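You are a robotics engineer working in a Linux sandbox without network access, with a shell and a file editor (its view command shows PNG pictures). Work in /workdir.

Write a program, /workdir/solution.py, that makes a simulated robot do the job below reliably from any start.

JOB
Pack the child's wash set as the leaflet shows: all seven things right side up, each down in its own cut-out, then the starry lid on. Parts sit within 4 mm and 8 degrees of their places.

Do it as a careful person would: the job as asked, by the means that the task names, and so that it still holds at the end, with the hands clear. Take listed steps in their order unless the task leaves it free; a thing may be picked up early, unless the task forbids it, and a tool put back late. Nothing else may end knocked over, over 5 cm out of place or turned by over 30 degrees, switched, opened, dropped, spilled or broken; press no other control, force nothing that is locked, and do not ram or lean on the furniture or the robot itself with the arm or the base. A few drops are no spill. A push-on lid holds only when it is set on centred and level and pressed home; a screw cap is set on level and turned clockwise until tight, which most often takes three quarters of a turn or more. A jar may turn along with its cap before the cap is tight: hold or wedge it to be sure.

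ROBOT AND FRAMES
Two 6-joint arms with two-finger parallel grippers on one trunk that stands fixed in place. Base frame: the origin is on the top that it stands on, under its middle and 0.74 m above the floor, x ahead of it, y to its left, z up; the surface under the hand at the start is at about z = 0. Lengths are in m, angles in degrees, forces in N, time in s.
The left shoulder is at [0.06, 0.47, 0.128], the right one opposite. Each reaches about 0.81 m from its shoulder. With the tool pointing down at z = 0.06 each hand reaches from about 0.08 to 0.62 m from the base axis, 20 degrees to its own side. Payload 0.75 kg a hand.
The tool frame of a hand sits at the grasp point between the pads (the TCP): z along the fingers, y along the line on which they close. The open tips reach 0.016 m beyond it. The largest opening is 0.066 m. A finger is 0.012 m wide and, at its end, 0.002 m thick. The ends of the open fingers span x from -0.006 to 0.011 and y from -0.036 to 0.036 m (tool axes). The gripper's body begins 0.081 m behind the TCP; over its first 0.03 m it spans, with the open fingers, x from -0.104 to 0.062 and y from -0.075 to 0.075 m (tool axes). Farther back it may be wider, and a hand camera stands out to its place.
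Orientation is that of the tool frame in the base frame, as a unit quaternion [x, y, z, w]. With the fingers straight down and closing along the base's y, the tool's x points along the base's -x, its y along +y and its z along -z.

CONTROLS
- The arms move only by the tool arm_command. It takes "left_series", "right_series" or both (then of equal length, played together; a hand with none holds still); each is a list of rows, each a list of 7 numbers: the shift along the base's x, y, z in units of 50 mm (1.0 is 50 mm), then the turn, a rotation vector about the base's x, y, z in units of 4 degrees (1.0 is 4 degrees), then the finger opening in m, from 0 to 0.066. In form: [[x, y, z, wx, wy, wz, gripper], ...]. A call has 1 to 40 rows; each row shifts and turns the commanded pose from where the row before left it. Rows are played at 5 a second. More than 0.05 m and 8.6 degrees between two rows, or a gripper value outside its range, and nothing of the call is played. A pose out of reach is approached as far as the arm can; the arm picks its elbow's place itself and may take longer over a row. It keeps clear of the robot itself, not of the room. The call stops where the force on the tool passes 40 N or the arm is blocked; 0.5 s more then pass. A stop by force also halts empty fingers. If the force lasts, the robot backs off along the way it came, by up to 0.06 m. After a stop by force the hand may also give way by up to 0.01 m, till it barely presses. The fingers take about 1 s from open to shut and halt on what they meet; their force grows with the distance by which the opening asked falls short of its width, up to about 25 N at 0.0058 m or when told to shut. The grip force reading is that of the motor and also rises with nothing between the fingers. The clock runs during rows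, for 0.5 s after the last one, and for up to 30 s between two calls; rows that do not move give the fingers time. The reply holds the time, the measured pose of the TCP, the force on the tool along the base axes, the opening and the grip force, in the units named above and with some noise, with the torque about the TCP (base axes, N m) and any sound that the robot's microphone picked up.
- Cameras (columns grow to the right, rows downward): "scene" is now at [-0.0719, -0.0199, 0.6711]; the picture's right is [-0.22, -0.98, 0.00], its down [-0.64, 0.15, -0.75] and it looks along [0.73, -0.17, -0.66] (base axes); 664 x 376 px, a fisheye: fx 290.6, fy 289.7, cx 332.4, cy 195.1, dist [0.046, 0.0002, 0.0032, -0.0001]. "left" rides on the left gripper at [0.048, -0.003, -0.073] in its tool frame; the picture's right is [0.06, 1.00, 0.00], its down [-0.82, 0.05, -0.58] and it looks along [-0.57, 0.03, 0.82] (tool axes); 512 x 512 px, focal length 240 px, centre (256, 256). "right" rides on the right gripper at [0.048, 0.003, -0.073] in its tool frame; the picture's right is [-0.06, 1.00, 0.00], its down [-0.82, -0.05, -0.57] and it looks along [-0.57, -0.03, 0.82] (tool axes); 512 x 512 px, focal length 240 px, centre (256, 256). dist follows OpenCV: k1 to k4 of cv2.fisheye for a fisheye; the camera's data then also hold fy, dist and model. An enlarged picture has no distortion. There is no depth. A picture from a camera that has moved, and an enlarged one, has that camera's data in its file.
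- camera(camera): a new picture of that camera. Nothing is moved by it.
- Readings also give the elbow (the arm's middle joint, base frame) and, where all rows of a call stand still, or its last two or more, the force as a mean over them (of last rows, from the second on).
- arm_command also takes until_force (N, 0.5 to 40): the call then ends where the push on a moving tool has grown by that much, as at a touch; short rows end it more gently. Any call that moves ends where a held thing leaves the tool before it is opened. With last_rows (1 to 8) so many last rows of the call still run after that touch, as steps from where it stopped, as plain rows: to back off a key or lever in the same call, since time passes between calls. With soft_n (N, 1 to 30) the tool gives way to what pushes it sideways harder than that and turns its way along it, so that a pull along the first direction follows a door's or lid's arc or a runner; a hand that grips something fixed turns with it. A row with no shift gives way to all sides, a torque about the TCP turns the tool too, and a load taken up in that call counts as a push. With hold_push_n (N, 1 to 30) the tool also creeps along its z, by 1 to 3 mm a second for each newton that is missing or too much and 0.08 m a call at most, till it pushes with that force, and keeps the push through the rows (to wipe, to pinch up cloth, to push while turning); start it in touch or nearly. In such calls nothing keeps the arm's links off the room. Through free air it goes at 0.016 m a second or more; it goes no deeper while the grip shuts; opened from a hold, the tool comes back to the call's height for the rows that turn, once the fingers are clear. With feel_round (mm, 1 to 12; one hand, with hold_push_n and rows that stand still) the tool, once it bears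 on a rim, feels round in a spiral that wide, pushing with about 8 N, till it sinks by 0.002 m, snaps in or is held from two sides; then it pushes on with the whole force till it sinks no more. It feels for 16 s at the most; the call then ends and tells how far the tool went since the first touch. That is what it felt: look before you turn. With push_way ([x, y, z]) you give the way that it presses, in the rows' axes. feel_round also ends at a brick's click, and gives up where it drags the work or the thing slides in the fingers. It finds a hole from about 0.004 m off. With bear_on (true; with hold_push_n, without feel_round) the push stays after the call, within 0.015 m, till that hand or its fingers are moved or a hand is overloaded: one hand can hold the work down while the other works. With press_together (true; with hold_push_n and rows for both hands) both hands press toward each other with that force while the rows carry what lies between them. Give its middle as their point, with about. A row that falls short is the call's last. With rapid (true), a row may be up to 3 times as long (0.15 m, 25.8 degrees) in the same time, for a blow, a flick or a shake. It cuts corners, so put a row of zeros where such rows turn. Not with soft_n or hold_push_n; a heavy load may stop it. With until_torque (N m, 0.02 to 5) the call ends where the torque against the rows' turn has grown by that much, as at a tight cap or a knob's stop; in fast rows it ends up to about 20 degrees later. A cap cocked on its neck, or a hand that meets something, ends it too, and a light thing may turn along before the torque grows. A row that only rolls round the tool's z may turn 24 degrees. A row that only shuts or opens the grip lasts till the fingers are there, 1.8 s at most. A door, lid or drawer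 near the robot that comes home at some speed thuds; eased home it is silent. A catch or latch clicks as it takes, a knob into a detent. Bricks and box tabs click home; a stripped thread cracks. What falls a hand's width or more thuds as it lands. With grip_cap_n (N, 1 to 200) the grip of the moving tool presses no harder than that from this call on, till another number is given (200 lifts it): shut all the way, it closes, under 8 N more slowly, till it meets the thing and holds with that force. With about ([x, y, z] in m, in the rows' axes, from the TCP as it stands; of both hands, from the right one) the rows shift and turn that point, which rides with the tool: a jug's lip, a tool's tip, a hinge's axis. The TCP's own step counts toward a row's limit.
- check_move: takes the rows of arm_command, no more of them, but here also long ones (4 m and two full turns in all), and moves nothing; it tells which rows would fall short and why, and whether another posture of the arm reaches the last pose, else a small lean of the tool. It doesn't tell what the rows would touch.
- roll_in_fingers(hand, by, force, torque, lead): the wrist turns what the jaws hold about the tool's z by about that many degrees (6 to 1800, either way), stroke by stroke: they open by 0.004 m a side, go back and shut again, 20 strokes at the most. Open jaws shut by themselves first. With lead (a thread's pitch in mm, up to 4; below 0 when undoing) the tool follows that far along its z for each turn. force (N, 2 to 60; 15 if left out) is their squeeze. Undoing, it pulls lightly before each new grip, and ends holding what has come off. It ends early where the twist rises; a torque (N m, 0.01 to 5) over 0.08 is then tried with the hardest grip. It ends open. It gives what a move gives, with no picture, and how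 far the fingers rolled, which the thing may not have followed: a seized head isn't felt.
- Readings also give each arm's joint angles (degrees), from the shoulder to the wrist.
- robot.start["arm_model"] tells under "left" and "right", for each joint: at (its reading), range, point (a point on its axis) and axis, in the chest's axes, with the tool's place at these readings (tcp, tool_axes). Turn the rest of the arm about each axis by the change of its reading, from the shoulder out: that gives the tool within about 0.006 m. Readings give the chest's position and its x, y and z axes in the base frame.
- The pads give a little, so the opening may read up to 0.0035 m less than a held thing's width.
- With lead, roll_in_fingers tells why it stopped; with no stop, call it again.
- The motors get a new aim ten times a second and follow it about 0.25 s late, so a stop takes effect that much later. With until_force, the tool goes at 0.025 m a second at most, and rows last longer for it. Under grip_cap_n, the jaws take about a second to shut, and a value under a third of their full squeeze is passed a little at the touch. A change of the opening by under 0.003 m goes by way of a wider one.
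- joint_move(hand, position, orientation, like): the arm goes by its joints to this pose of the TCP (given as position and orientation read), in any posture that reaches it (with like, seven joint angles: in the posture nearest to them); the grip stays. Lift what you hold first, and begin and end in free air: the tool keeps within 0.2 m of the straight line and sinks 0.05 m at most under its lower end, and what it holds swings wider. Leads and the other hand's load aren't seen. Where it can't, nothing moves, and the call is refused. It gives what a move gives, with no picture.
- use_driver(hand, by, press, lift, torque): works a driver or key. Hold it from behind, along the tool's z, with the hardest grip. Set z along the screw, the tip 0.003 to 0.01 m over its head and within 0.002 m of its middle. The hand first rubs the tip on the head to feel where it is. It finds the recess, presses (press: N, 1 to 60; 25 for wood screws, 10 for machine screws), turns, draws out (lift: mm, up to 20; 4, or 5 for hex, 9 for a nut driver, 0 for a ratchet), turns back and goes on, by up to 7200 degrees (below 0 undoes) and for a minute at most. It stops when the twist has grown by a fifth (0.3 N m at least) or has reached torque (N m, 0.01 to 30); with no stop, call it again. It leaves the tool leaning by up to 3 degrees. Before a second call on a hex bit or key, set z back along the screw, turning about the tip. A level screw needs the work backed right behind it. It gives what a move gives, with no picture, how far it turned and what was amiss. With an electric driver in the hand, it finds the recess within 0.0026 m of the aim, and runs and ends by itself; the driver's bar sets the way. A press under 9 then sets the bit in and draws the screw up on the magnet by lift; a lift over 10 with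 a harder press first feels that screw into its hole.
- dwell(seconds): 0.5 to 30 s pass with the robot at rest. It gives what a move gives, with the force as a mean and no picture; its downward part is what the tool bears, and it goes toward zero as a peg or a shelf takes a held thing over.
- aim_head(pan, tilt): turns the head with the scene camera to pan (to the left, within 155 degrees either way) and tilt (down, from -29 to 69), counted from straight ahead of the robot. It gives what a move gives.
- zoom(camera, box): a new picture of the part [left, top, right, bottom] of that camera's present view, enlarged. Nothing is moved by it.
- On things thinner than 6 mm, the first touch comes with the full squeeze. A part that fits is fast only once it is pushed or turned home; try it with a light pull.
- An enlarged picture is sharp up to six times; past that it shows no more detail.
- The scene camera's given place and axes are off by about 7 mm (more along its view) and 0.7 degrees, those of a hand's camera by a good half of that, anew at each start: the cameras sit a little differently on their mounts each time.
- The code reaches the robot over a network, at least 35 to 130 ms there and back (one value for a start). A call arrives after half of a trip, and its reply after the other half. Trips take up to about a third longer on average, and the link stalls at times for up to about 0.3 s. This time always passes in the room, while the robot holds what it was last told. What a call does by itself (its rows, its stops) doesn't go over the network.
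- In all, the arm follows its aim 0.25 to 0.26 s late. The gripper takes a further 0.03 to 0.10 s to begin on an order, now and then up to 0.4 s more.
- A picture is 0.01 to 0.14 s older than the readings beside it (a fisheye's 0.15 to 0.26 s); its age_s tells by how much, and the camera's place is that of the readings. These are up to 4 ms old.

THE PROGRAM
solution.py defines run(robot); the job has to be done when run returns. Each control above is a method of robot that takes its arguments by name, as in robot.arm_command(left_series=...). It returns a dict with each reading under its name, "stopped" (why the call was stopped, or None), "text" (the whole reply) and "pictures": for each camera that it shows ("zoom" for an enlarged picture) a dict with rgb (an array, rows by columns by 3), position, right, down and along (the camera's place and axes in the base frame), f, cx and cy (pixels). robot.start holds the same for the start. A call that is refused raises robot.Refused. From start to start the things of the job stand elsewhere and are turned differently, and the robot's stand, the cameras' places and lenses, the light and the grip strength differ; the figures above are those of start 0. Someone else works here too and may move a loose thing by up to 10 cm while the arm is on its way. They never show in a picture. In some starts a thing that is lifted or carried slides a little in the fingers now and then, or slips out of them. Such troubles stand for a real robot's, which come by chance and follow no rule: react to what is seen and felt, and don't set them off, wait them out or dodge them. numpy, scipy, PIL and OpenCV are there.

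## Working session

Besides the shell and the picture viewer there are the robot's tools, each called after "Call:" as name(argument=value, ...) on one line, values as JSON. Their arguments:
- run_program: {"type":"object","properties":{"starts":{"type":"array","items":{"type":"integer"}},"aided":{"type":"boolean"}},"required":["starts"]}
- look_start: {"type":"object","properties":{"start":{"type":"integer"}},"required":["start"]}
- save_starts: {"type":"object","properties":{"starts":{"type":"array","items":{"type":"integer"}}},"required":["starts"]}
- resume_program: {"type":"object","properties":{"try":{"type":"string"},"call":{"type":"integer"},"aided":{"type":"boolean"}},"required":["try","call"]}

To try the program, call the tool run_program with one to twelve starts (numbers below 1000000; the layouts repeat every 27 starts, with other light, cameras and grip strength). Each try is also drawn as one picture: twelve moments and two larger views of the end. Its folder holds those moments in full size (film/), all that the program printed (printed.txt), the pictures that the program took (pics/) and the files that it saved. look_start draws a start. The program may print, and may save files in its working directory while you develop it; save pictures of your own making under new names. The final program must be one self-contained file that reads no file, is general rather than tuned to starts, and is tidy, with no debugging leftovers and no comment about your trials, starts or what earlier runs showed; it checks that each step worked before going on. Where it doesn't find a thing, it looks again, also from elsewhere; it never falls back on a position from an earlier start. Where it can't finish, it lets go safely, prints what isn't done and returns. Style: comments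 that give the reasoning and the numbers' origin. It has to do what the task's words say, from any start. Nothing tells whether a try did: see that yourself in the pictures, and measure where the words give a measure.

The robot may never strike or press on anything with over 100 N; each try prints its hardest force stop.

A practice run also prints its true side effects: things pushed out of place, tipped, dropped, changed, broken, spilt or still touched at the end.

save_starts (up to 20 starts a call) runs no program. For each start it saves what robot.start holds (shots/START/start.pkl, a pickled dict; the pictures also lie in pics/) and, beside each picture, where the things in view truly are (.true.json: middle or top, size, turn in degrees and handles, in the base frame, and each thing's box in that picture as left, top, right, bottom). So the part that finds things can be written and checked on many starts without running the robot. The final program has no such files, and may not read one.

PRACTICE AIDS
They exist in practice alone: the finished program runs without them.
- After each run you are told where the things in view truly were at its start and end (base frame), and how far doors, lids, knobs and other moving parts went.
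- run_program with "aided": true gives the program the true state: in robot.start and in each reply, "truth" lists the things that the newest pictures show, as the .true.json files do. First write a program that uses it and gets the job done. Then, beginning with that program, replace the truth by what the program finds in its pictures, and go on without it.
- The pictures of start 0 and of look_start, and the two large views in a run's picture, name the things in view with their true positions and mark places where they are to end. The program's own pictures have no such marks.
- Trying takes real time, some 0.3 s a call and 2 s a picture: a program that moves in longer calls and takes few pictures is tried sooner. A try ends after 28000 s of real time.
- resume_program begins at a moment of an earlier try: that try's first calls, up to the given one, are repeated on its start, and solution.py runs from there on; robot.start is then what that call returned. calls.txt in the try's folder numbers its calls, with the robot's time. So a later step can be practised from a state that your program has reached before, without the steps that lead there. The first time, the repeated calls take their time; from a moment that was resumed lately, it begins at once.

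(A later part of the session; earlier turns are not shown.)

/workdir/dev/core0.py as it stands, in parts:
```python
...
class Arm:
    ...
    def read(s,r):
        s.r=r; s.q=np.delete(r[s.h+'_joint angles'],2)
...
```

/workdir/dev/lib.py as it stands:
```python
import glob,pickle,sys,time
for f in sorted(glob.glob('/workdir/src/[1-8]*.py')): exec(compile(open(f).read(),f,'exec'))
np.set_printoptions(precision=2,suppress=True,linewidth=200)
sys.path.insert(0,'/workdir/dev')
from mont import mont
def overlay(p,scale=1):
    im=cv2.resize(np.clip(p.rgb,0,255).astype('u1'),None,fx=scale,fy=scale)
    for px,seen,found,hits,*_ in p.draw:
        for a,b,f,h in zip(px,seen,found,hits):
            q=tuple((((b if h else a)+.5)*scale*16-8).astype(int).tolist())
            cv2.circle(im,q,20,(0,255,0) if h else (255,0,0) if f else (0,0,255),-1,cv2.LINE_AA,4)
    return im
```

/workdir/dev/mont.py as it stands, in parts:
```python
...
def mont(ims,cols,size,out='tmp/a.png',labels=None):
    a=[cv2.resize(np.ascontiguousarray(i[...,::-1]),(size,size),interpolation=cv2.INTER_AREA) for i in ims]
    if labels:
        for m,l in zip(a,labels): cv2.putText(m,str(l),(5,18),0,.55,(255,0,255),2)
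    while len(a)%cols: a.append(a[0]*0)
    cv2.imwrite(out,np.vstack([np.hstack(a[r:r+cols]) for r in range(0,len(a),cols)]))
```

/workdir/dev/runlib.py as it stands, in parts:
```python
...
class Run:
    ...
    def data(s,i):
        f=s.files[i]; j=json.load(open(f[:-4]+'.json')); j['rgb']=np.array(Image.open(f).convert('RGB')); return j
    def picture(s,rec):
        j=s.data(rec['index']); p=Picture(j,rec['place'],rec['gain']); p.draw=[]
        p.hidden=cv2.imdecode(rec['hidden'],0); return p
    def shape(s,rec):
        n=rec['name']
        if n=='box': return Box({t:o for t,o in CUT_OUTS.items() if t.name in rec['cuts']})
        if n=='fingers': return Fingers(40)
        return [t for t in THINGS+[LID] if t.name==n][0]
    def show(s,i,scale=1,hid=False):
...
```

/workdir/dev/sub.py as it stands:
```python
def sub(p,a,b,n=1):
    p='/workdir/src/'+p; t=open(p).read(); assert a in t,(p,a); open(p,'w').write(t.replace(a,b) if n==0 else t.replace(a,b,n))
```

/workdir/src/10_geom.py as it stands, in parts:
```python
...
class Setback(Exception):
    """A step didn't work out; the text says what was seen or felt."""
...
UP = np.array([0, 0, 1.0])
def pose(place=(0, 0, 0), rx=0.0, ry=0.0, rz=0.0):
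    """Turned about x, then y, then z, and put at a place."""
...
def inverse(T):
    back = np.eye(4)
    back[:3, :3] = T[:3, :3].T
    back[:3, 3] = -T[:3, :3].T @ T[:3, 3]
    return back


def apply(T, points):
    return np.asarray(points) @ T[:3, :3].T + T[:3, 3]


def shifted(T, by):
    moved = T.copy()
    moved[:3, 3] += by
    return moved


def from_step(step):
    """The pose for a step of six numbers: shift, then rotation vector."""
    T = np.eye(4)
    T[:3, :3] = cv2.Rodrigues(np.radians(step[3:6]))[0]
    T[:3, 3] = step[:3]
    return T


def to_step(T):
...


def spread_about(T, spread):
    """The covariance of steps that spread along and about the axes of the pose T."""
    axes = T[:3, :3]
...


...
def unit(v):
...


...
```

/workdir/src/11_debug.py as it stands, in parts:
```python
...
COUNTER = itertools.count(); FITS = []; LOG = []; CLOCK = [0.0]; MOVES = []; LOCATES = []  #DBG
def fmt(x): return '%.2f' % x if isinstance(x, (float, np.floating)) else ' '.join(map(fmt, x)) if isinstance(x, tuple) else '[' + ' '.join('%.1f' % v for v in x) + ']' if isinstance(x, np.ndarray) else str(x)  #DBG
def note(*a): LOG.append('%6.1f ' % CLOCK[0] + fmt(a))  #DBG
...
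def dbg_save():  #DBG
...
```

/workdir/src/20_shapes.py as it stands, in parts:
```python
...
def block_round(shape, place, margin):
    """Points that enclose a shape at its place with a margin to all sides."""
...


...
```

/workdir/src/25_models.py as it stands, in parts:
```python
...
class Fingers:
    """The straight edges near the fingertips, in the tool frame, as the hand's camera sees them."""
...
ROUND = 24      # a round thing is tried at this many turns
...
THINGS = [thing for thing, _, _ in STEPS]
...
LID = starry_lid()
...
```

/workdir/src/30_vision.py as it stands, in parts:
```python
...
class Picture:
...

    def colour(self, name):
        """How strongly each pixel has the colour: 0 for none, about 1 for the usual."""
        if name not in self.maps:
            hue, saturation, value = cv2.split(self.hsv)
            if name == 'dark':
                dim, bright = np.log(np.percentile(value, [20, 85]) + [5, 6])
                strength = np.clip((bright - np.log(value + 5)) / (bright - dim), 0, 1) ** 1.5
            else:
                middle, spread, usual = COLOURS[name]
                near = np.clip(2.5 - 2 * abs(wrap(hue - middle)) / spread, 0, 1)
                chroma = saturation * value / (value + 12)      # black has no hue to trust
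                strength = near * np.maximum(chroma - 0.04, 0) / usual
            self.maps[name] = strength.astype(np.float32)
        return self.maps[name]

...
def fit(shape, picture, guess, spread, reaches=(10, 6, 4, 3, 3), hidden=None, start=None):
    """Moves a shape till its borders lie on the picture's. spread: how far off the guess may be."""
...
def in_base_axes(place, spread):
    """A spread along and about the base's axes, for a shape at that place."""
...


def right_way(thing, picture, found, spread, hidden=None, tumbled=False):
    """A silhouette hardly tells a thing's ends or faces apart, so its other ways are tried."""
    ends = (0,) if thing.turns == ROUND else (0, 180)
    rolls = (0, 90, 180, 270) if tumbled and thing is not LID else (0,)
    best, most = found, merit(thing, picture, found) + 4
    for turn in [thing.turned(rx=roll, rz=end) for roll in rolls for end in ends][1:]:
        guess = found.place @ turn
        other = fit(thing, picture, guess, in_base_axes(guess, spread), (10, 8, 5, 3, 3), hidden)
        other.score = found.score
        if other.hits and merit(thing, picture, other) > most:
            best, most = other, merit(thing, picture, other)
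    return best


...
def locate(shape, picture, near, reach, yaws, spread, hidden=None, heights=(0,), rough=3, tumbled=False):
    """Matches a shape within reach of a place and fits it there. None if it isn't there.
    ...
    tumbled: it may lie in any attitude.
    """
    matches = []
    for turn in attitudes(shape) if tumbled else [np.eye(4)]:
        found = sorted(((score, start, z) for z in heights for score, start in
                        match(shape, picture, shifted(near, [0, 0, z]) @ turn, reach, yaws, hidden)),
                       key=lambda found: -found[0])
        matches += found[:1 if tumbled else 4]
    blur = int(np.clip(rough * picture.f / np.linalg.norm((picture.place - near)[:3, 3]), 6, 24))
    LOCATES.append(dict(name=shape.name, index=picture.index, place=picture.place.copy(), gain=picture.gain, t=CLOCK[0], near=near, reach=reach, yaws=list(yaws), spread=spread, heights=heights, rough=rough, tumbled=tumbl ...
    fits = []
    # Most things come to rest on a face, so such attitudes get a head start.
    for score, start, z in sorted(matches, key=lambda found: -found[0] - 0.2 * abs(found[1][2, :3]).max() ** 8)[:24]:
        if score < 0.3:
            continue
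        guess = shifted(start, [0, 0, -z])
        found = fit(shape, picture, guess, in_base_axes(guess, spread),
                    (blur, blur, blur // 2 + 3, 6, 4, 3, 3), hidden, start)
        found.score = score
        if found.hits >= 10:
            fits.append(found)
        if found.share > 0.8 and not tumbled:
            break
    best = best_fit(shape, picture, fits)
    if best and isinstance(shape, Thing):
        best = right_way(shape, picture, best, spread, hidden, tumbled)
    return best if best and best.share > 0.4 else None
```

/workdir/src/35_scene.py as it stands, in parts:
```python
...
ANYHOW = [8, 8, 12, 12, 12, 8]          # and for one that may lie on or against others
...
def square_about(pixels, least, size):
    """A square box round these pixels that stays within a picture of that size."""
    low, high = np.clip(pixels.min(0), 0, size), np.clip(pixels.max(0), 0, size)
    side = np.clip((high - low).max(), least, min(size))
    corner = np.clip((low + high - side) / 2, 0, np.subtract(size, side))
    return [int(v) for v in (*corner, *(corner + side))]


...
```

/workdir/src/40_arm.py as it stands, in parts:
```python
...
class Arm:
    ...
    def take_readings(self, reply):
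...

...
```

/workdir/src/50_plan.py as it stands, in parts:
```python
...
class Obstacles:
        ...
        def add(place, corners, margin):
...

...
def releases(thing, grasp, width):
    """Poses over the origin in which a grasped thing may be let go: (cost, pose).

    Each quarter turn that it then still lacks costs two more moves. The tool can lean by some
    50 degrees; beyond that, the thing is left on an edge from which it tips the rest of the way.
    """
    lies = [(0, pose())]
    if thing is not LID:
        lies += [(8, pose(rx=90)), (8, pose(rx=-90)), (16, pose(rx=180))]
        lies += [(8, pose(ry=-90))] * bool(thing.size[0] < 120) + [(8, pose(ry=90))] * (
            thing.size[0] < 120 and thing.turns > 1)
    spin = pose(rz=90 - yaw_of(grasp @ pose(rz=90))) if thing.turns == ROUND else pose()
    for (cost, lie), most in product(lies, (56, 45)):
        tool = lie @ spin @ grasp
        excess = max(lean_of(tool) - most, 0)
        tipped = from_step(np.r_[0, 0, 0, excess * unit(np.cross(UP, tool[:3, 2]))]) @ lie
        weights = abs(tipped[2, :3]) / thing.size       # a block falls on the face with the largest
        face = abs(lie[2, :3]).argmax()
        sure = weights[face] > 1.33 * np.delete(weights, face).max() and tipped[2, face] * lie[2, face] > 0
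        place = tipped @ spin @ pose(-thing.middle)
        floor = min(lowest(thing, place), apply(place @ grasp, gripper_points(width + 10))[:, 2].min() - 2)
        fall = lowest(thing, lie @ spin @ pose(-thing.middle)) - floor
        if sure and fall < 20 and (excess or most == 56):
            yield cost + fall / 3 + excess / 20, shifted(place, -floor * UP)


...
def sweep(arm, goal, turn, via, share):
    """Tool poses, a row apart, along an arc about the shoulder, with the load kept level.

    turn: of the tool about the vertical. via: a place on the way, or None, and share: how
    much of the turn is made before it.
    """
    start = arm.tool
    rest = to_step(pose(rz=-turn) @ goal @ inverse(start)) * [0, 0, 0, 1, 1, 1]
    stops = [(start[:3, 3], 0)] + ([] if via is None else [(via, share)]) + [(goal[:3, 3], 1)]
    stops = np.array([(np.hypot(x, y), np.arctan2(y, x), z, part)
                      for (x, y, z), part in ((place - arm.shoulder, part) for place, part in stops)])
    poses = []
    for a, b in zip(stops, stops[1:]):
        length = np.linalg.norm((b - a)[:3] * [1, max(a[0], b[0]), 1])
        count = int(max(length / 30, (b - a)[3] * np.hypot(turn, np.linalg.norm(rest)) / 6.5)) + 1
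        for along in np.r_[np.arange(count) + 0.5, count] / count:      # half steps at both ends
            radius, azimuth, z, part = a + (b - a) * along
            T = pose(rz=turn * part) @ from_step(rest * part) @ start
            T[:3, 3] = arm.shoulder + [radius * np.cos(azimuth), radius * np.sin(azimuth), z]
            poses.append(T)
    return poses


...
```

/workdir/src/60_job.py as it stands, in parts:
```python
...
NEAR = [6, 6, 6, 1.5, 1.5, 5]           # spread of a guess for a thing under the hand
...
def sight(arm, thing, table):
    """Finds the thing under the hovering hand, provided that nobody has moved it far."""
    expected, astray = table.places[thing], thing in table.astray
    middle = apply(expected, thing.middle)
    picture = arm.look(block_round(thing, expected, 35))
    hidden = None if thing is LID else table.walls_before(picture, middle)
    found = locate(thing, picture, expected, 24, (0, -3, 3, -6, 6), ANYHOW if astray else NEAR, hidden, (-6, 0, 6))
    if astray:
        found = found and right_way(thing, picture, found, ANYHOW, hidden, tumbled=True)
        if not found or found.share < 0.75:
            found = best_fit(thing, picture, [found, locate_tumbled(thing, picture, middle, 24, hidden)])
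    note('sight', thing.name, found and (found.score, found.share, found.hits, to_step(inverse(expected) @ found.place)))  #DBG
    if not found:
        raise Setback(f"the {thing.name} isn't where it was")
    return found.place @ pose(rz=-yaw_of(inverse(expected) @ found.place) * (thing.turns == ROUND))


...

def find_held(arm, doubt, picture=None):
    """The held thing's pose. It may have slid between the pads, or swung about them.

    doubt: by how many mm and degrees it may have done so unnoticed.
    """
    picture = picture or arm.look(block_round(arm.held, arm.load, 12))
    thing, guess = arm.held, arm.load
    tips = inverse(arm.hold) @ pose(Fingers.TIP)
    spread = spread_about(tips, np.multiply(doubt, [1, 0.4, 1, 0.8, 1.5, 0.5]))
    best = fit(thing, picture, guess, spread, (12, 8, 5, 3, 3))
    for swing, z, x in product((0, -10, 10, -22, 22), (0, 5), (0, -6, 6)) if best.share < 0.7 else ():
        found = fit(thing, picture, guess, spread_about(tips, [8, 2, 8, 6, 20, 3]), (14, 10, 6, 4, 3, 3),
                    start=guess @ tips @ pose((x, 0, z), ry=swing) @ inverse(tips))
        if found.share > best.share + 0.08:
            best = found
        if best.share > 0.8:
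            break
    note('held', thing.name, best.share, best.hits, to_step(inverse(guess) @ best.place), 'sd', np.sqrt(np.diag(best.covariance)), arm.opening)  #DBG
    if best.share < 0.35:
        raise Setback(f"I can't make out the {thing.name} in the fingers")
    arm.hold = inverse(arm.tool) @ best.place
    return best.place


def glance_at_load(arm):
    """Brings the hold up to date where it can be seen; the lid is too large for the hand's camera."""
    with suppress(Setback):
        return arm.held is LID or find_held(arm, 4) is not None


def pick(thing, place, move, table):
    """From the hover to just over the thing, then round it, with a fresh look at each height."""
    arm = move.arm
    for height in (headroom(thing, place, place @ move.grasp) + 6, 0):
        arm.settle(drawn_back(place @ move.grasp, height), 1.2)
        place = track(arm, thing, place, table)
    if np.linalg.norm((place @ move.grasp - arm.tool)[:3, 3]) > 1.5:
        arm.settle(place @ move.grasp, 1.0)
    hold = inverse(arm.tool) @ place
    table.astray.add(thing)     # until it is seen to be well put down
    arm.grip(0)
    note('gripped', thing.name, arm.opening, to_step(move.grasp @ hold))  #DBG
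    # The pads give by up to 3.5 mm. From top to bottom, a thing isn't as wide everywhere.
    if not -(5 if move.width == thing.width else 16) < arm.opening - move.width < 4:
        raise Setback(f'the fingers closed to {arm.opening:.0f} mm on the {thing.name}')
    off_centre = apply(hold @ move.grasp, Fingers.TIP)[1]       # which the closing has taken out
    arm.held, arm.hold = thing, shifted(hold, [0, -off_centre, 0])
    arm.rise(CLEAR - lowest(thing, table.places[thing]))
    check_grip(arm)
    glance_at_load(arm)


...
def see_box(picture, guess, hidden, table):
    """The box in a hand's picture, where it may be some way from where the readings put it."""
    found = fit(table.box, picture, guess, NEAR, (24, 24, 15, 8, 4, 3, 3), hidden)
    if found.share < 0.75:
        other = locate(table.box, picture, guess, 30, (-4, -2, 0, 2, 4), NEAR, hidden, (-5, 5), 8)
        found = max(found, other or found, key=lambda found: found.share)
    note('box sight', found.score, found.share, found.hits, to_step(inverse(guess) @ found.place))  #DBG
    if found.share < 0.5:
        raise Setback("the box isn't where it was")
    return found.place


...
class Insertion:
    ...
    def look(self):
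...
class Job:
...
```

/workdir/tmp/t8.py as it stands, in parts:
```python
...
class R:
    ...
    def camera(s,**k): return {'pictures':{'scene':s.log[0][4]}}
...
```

View /workdir/tmp/a.png

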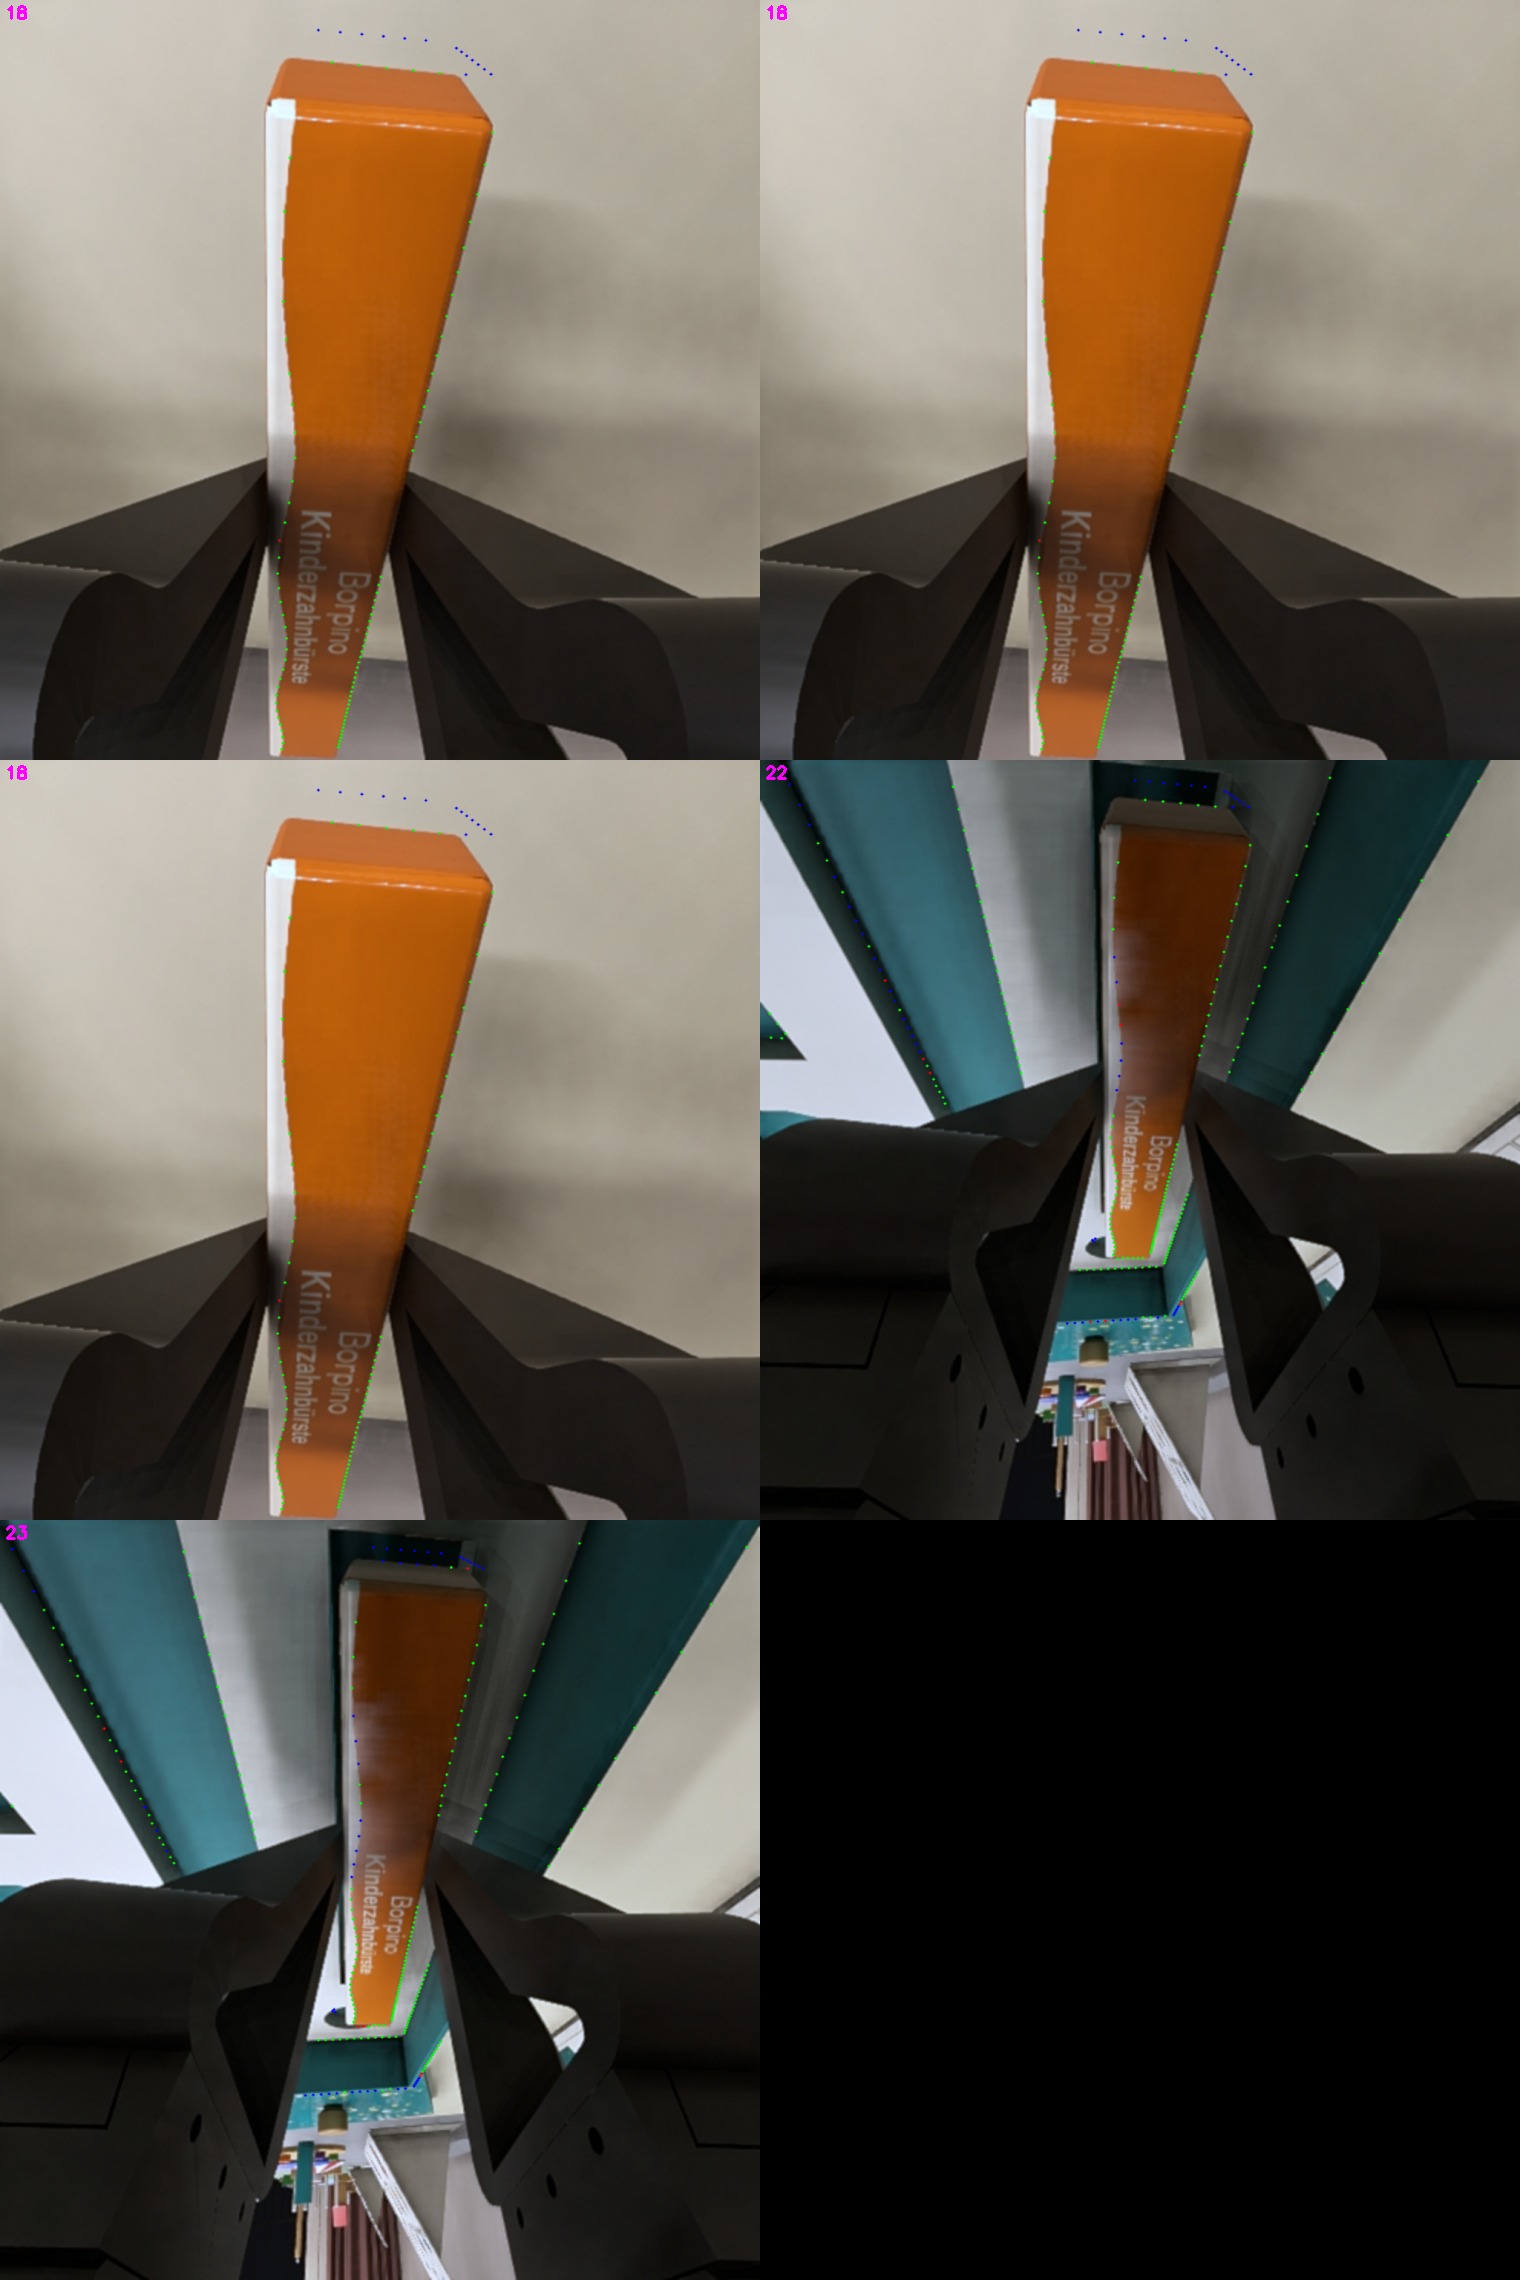

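```bash
cd /workdir && cat > tmp/h1.py <<'EOF'
exec(open('/workdir/dev/runlib.py').read())
def sequences(r):
    """[(thing, hold0, [(rec, tool)])]"""
    mounts={}
    for f in r.fits:
        if f['name']=='fingers': mounts[r.data(f['index']).get('camera',None) or ('left' if f['place'][1,3]>0 else 'right')]=inverse(f['result'])@f['place']
    moves=[(m[0],m[1]) for m in r.moves]
    seqs=[];seen=set();last=None
    for f in r.fits:
        if f['name'] in('box','fingers','lid') or np.ndim(f['spread'])<2 or f['start'] is not None or f['index'] in seen or tuple(f['reaches'])!=(12,8,5,3,3): continue
        seen.add(f['index']); hand=[h for t,h in moves if t<=f['t']+.01][-1]; tool=f['place']@inverse(mounts[hand])
        first=f['spread'][4,4]**.5>5.5 and (last is None or last['name']!=f['name'] or f['t']-last['t']>12)
        if first or not seqs: seqs.append((r.shape(f),inverse(tool)@f['guess'],[]))
        seqs[-1][2].append((f,tool)); last=f
    return seqs
def squared(thing,hold):
    across=hold[1,:3]
    target=unit(across*[thing.turns==ROUND,1,0])
    turn=from_step(np.r_[0,0,0,np.degrees(np.cross(hold[:3,:3]@target,[0,1,0]))])
    hold=pose(Fingers.TIP)@turn@pose(-Fingers.TIP)@hold
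    return shifted(hold,[0,-hold[1,3],0])
if __name__=='__main__':
  for name in sys.argv[2:]:
    r=Run(name+'/../'+name) if False else Run.__new__(Run); 
    import glob as G; og=G.glob; G.glob=lambda p:[x for x in og(p) if '/pics/' in p or x.endswith(name)]; r=Run(name); G.glob=og
    for thing,hold0,recs in sequences(r):
        if not thing.name.startswith(sys.argv[1]): continue
        hold=hold0; o=[]
        for k,(f,tool) in enumerate(recs[:4]):
            p=r.picture(f); hold=squared(thing,hold); tips=inverse(hold)@pose(Fingers.TIP); d=(4,2,1,1)[k]
            x=fit(thing,p,tool@hold,spread_about(tips,[d,.4,d,.8,1.5*d,.8]),(12,8,5,3,3))
            px,seen,found,hits,bloom,miss,pts=p.draw[-1]
            band=(pts[:,1]<-.28*thing.width)&(pts[:,2]>thing.top-.1)&found
            st=to_step(inverse(hold)@inverse(tool)@x.place); hold=inverse(tool)@x.place
            if k in(0,3): o.append('%.2f(%.2f) %s band %.2f bl %.2f'%(x.share,f['share'],fmt(st),np.median(miss[band]) if band.any() else 0,bloom))
        print(name,thing.name[:10],' | '.join(o))
EOF
python3 tmp/h1.py toothb 015_start0 015_start10 015_start11 $(cd runs; ls -d 011_*)
```

```text
015_start0 toothbrush 1.00(1.00) [-0.7 -0.6 -0.3 -0.8 0.3 0.6] band -0.16 bl -0.49 | 0.94(0.97) [0.0 -0.4 -0.2 -0.3 -0.2 0.6] band -0.09 bl -0.33
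015_start10 toothbrush 1.00(1.00) [1.2 0.0 0.3 -0.0 0.4 -0.3] band -0.07 bl -0.45 | 0.98(0.98) [-0.1 -0.0 -0.2 -0.1 -0.3 -0.2] band -0.06 bl -0.37
015_start11 toothbrush 0.74(0.86) [-0.3 -0.3 2.6 -0.2 -0.6 -0.5] band -0.64 bl -0.13 | 0.76(0.80) [-0.1 -0.2 -0.0 -0.2 0.3 -0.4] band -0.28 bl -0.36
011_start0 toothbrush 1.00(1.00) [-0.3 -0.2 0.1 -0.2 -0.0 0.2] band -0.17 bl -0.43 | 0.97(0.96) [-0.0 -0.1 0.0 0.2 0.0 0.3] band -0.10 bl -0.39
011_start1 toothbrush 0.99(0.99) [-0.4 -0.4 -0.4 0.0 -0.6 -0.6] band -0.16 bl -0.45 | 0.99(0.99) [-0.0 -0.3 -0.1 0.0 -0.0 -0.5] band -0.13 bl -0.44
011_start10 toothbrush 0.98(0.98) [0.1 -0.1 -1.0 0.1 0.5 -0.2] band -0.09 bl -0.35 | 0.98(0.98) [-0.0 -0.1 -0.0 0.2 0.0 -0.0] band -0.18 bl -0.42
011_start2 toothbrush 1.00(0.99) [-0.3 -0.3 -1.1 -0.1 0.8 0.6] band -0.21 bl -0.68 | 0.97(0.97) [0.0 -0.2 -0.1 -0.1 0.1 0.5] band -0.06 bl -0.48
011_start3 toothbrush 0.97(0.96) [-0.1 -0.2 -0.4 -0.2 -0.4 -0.3] band -0.17 bl -0.52 | 0.99(0.99) [0.0 -0.1 0.1 -0.1 -0.1 -0.2] band -0.19 bl -0.50
011_start4 toothbrush 1.00(1.00) [-0.4 -0.6 -0.5 0.1 1.0 1.3] band -0.13 bl -0.61 | 1.00(1.00) [-0.0 -0.5 0.2 0.1 0.0 1.1] band -0.13 bl -0.53
011_start5 toothbrush 1.00(1.00) [-0.5 -0.2 -0.8 -0.1 0.3 0.2] band -0.21 bl -0.52 | 1.00(1.00) [-0.1 -0.2 0.2 -0.0 -0.1 0.3] band -0.12 bl -0.43
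011_start6 toothbrush 0.99(0.99) [-0.7 -0.1 -0.2 -0.3 -0.0 -0.1] band -0.18 bl -0.55 | 0.91(0.88) [0.7 -0.0 0.7 -0.3 -3.3 0.2] band -0.15 bl -0.36
011_start7 toothbrush 1.00(1.00) [-0.2 0.1 -1.0 -0.0 0.3 -0.5] band -0.01 bl -0.27
011_start7 toothbrush 0.65(0.63) [-4.7 -0.9 -7.4 0.3 10.6 -1.3] band -3.04 bl -0.10 | 1.00(0.90) [0.0 -0.3 -0.0 -0.1 -0.0 -0.5] band -0.27 bl -0.46
011_start8 toothbrush 0.96(0.96) [0.1 -0.1 -0.0 -0.1 0.4 -0.1] band -0.30 bl -0.67 | 0.98(0.97) [0.0 0.2 -0.0 -0.0 -0.1 -0.2] band -0.05 bl -0.27
011_start9 toothbrush 1.00(1.00) [1.5 0.1 -0.5 -0.0 -0.4 0.2] band -0.14 bl -0.39 | 0.98(0.98) [0.1 0.1 -0.1 -0.1 -0.1 0.2] band -0.11 bl -0.28
```

```bash
cd /workdir && cat > tmp/h2.py <<'EOF'
__name__='x'; exec(open('/workdir/tmp/h1.py').read())
r=Run('015_start11'); thing,hold0,recs=sequences(r)[0]
f,tool=recs[0]; hold=squared(thing,hold0); tips=inverse(hold)@pose(Fingers.TIP); guess=tool@hold
print(to_step(inverse(hold0)@hold))
res=[]
for sw,z,x in product((0,-5,5,-10,10),(0,4,-4),(0,-4,4)):
    p=r.picture(f)
    y=fit(thing,p,guess,spread_about(tips,[8,.4,8,.8,20,.8]),(12,8,5,3,3),start=guess@tips@pose((x,0,z),ry=sw)@inverse(tips))
    res.append((y.share,y.hits,sw,z,x,to_step(inverse(guess)@y.place),p))
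res.sort(key=lambda a:-a[0])
for a in res[::4]: print(fmt(a[:6]))
p0=r.picture(f); fit(thing,p0,guess,[1e-3]*6,(3,))
mont([overlay(p0),overlay(res[0][6]),r.show(f['index']-1),r.show(f['index']-2)],4,512)
EOF
python3 tmp/h2.py; grep -B6 "gripped toothbrush" runs/015_start11/log.txt | grep -v settle
```

```text
[-0.   -0.07  0.   -0.2  -0.   -0.08]
0.94 98 0 0 -4 [2.2 -0.3 2.4 -0.4 -0.5 -0.5]
0.94 98 -5 4 4 [2.2 -0.3 2.4 -0.4 -0.5 -0.5]
0.94 98 5 0 4 [2.2 -0.3 2.4 -0.4 -0.5 -0.5]
0.94 98 -10 0 0 [2.2 -0.3 2.4 -0.4 -0.5 -0.5]
0.94 98 -10 -4 0 [2.2 -0.3 2.4 -0.4 -0.5 -0.5]
0.94 98 10 4 0 [2.2 -0.3 2.4 -0.4 -0.5 -0.5]
0.93 97 0 0 4 [2.2 -0.3 2.4 -0.4 -0.5 -0.5]
0.93 97 -5 0 4 [2.2 -0.3 2.4 -0.4 -0.5 -0.5]
0.93 97 -10 4 0 [2.2 -0.3 2.4 -0.4 -0.5 -0.5]
0.84 87 10 4 -4 [4.1 -0.1 2.1 -0.2 -0.6 -0.5]
0.74 77 -5 4 0 [-0.3 -0.3 2.7 -0.2 -0.6 -0.5]
0.65 72 10 4 4 [-0.4 -0.2 2.3 -0.1 -0.2 -0.4]
  36.8 travel left [602.3 214.0 94.7] via None gap 38.63 of 8 rows 15
  46.8 sight toothbrush carton 0.62 0.57 69 [7.7 7.3 -0.5 0.5 -1.1 -0.3]
  48.7 track toothbrush carton 0.61 72 [-1.0 -1.4 -0.1 0.2 0.0 -0.1]
  50.0 track toothbrush carton 0.64 78 [-0.3 -0.3 -0.1 0.2 -0.1 -0.0]
  51.6 gripped toothbrush carton 20.60 [0.1 -0.6 -1.0 0.2 0.1 0.1]
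```

View /workdir/tmp/a.png

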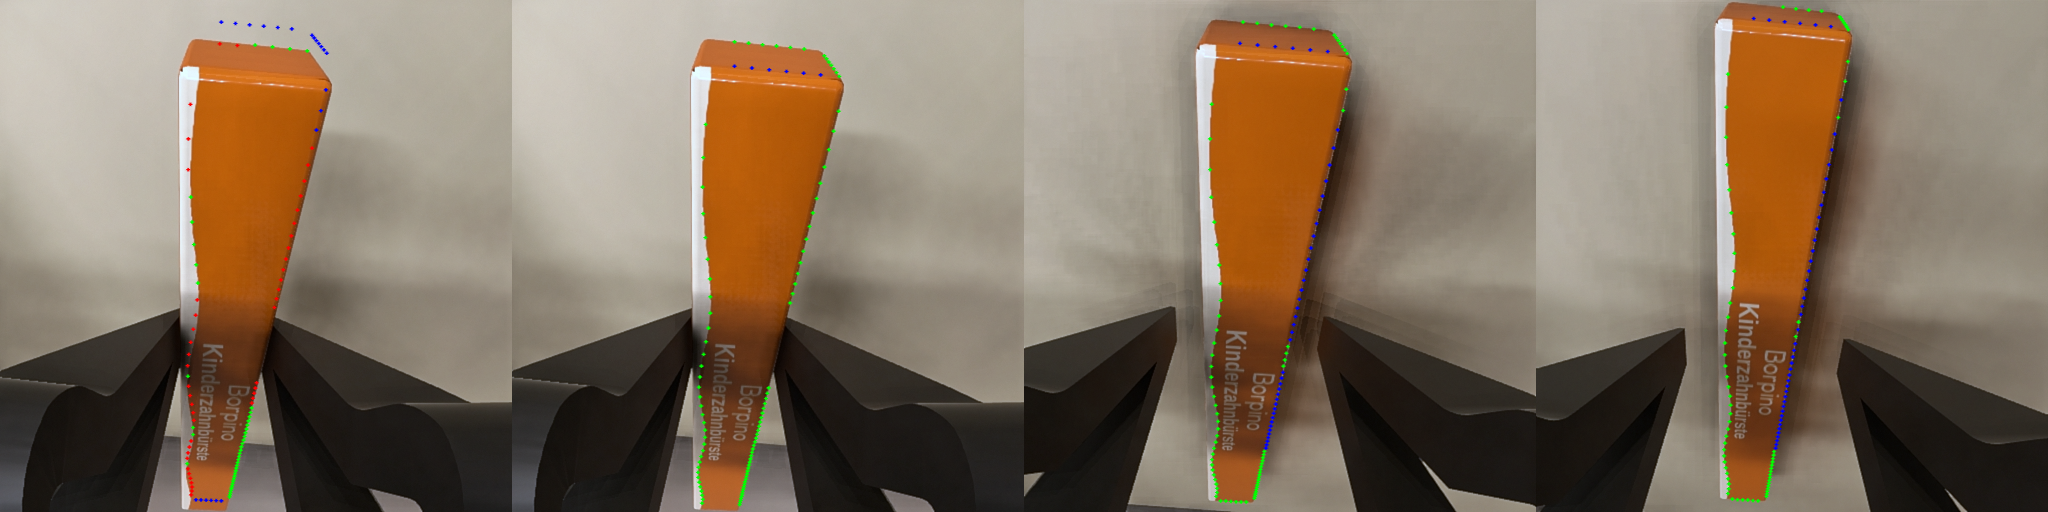

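```bash
cd /workdir && python3 - <<'EOF'
exec(open('/workdir/dev/sub.py').read())
J='60_job.py'
t=open('/workdir/src/'+J).read()
a=t.index('def find_held('); b=t.index("    note('held'")
sub(J,t[a:b],'''def squared(thing, hold):
    """A hold as it is once the pads have turned and centred the thing by its sides."""
    line = hold[1, :3]      # along which they close, in the thing's frame
    if abs(line[2]) > 0.7:
        return hold
    normal = hold[:3, :3] @ unit(line * [thing.turns == ROUND or thing is LID, 1, 0])
    hold = pose(Fingers.TIP) @ rotation(np.degrees(np.cross(normal, [0, 1, 0]))) @ pose(-Fingers.TIP) @ hold
    return shifted(hold, [0, -hold[1, 3], 0])


def find_held(arm, doubt, picture=None):
    """Finds the held thing. It may have slid between the pads, or swung about them.

    doubt: by how many mm it may have done so since it was last seen.
    """
    picture = picture or arm.look(block_round(arm.held, arm.load, 12))
    thing, hold = arm.held, squared(arm.held, arm.hold)
    guess, tips = arm.tool @ hold, inverse(hold) @ pose(Fingers.TIP)
    best = fit(thing, picture, guess, spread_about(tips, [doubt, 0.4, doubt, 0.8, 1.5 * doubt, 0.8]),
               (12, 8, 5, 3, 3))
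    for swing, z, x in product((0, -10, 10, -22, 22), (0, 5), (0, -5, 5)):
        if best.share > (0.85 if swing == 0 else 0.75):
            break
        found = fit(thing, picture, guess, spread_about(tips, [8, 0.4, 8, 0.8, 20, 0.8]), (14, 10, 6, 4, 3, 3),
                    start=guess @ tips @ pose((x, 0, z), ry=swing) @ inverse(tips))
        if found.share > best.share + 0.08:
            best = found
''')
sub(J,'''    arm.hold = inverse(arm.tool) @ best.place
    return best.place
''','''    arm.hold = inverse(arm.tool) @ best.place
''')
sub(J,'''    """Brings the hold up to date where it can be seen; the lid is too large for the hand's camera."""
    with suppress(Setback):
        return arm.held is LID or find_held(arm, 4) is not None
''','''    """Whether the hold is known, after a look. The lid is too large for the hand's camera."""
    try:
        if arm.held is not LID:
            find_held(arm, 4)
        return True
    except Setback:
        return False
''')
sub(J,'''    off_centre = apply(hold @ move.grasp, Fingers.TIP)[1]       # which the closing has taken out
    arm.held, arm.hold = thing, shifted(hold, [0, -off_centre, 0])
''','''    arm.held, arm.hold = thing, squared(thing, hold)
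''')
sub(J,'''    found = locate(thing, picture, expected, 24, (0, -3, 3, -6, 6), ANYHOW''','''    yaws = [end + by for end in ((0, 180) if thing.turns == 2 else (0,)) for by in (0, -3, 3, -6, 6)]
    found = locate(thing, picture, expected, 24, yaws, ANYHOW''')
t=open('/workdir/src/'+J).read()
a=t.index('    found = fit(table.box, picture, guess, NEAR, (24'); b=t.index("    note('box sight'")
sub(J,t[a:b],'''    found = fit(table.box, picture, guess, NEAR, (10, 8, 5, 3, 3), hidden)
    searches = (lambda: fit(table.box, picture, guess, NEAR, (24, 24, 15, 8, 4, 3, 3), hidden),
                lambda: locate(table.box, picture, guess, 30, (-4, -2, 0, 2, 4), NEAR, hidden, (-5, 5), 8))
    for search in searches:     # shading on the walls can pass for an edge, so nearer is likelier
        other = found.share < 0.8 and search()
        if other and other.share > found.share + 0.06:
            found = other
''')
sub('10_geom.py','''def from_step(step):
    """The pose for a step of six numbers: shift, then rotation vector."""
    T = np.eye(4)
    T[:3, :3] = cv2.Rodrigues(np.radians(step[3:6]))[0]
    T[:3, 3] = step[:3]
    return T
''','''def rotation(vector):
    T = np.eye(4)
    T[:3, :3] = cv2.Rodrigues(np.radians(vector))[0]
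    return T


def from_step(step):
    """The pose for a step of six numbers: shift, then rotation vector."""
    return shifted(rotation(step[3:6]), step[:3])
''')
sub('50_plan.py',"from_step(np.r_[0, 0, 0, excess * unit(np.cross(UP, tool[:3, 2]))])","rotation(excess * unit(np.cross(UP, tool[:3, 2])))")
sub('50_plan.py',"rest = to_step(pose(rz=-turn) @ goal @ inverse(start)) * [0, 0, 0, 1, 1, 1]","rest = to_step(pose(rz=-turn) @ goal @ inverse(start))[3:]")
sub('50_plan.py',"from_step(rest * part)","rotation(rest * part)")
sub('30_vision.py',"""        other = fit(thing, picture, guess, in_base_axes(guess, spread), (10, 8, 5, 3, 3), hidden)
""","""        other = fit(thing, picture, guess, in_base_axes(guess, spread), picture.reaches(guess, 6), hidden)
""")
sub('30_vision.py',"""    blur = int(np.clip(rough * picture.f / np.linalg.norm((picture.place - near)[:3, 3]), 6, 24))
""","")
sub('30_vision.py',"""        found = fit(shape, picture, guess, in_base_axes(guess, spread),
                    (blur, blur, blur // 2 + 3, 6, 4, 3, 3), hidden, start)
""","""        found = fit(shape, picture, guess, in_base_axes(guess, spread), picture.reaches(near, rough), hidden, start)
""")
sub('30_vision.py','''    def colour(self, name):''','''    def reaches(self, place, rough):
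        """How far, in px, the rounds of a fit look for a shape that may be so many mm off a place."""
        first = int(np.clip(rough * self.f / np.linalg.norm((self.place - place)[:3, 3]), 6, 24))
        return first, first, first // 2 + 3, 6, 4, 3, 3

    def colour(self, name):''')
sub('35_scene.py',"side = np.clip((high - low).max(), least, min(size))","side = np.clip((high - low).max() * 1.04, least, min(size))")
EOF
cat > tmp/e5.py <<'EOF'
import random
def run(robot):
    global carry
    rnd=random.Random(int(abs(robot.start['left_position'][0])*1e7)+SEED)
    victims=set(rnd.sample(THINGS+[LID],NDROP)); real_carry=carry
    def carry(arm,goal,table):
        thing=arm.held
        if thing not in victims: return real_carry(arm,goal,table)
        victims.discard(thing)
        def play(commands):
            del arm.play
            rows=arm.rows(commands)[:40]; k=rnd.randrange(len(rows))
            rows=[r[:6]+[(thing.width+8)/1000 if i>=k else 0.0] for i,r in enumerate(rows)][:k+4]
            arm.take_readings(robot.arm_command(**{arm.hand+'_series':rows}))
            arm.take_readings(robot.arm_command(**{arm.hand+'_series':[[0]*6+[(thing.width+8)/1000]]*3}))
            arm.command,arm.in_step=arm.joints,False
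            r=robot.camera(camera='scene'); next(COUNTER)
            t=[(x['centre'],x.get('tilt')) for x in r.get('truth',[]) if x['name'].endswith(thing.name)]
            print('DROP',thing.name,t); note('DROP',thing.name,t)
            raise Setback('dropped')
        arm.play=play
        real_carry(arm,goal,table)
    try: Job(robot).run()
    finally: print('time', CLOCK[0]); dbg_save()
SEED,NDROP=0,4
EOF
python3 dev/exp.py tmp/e5.py
```

```text
(no output)
```

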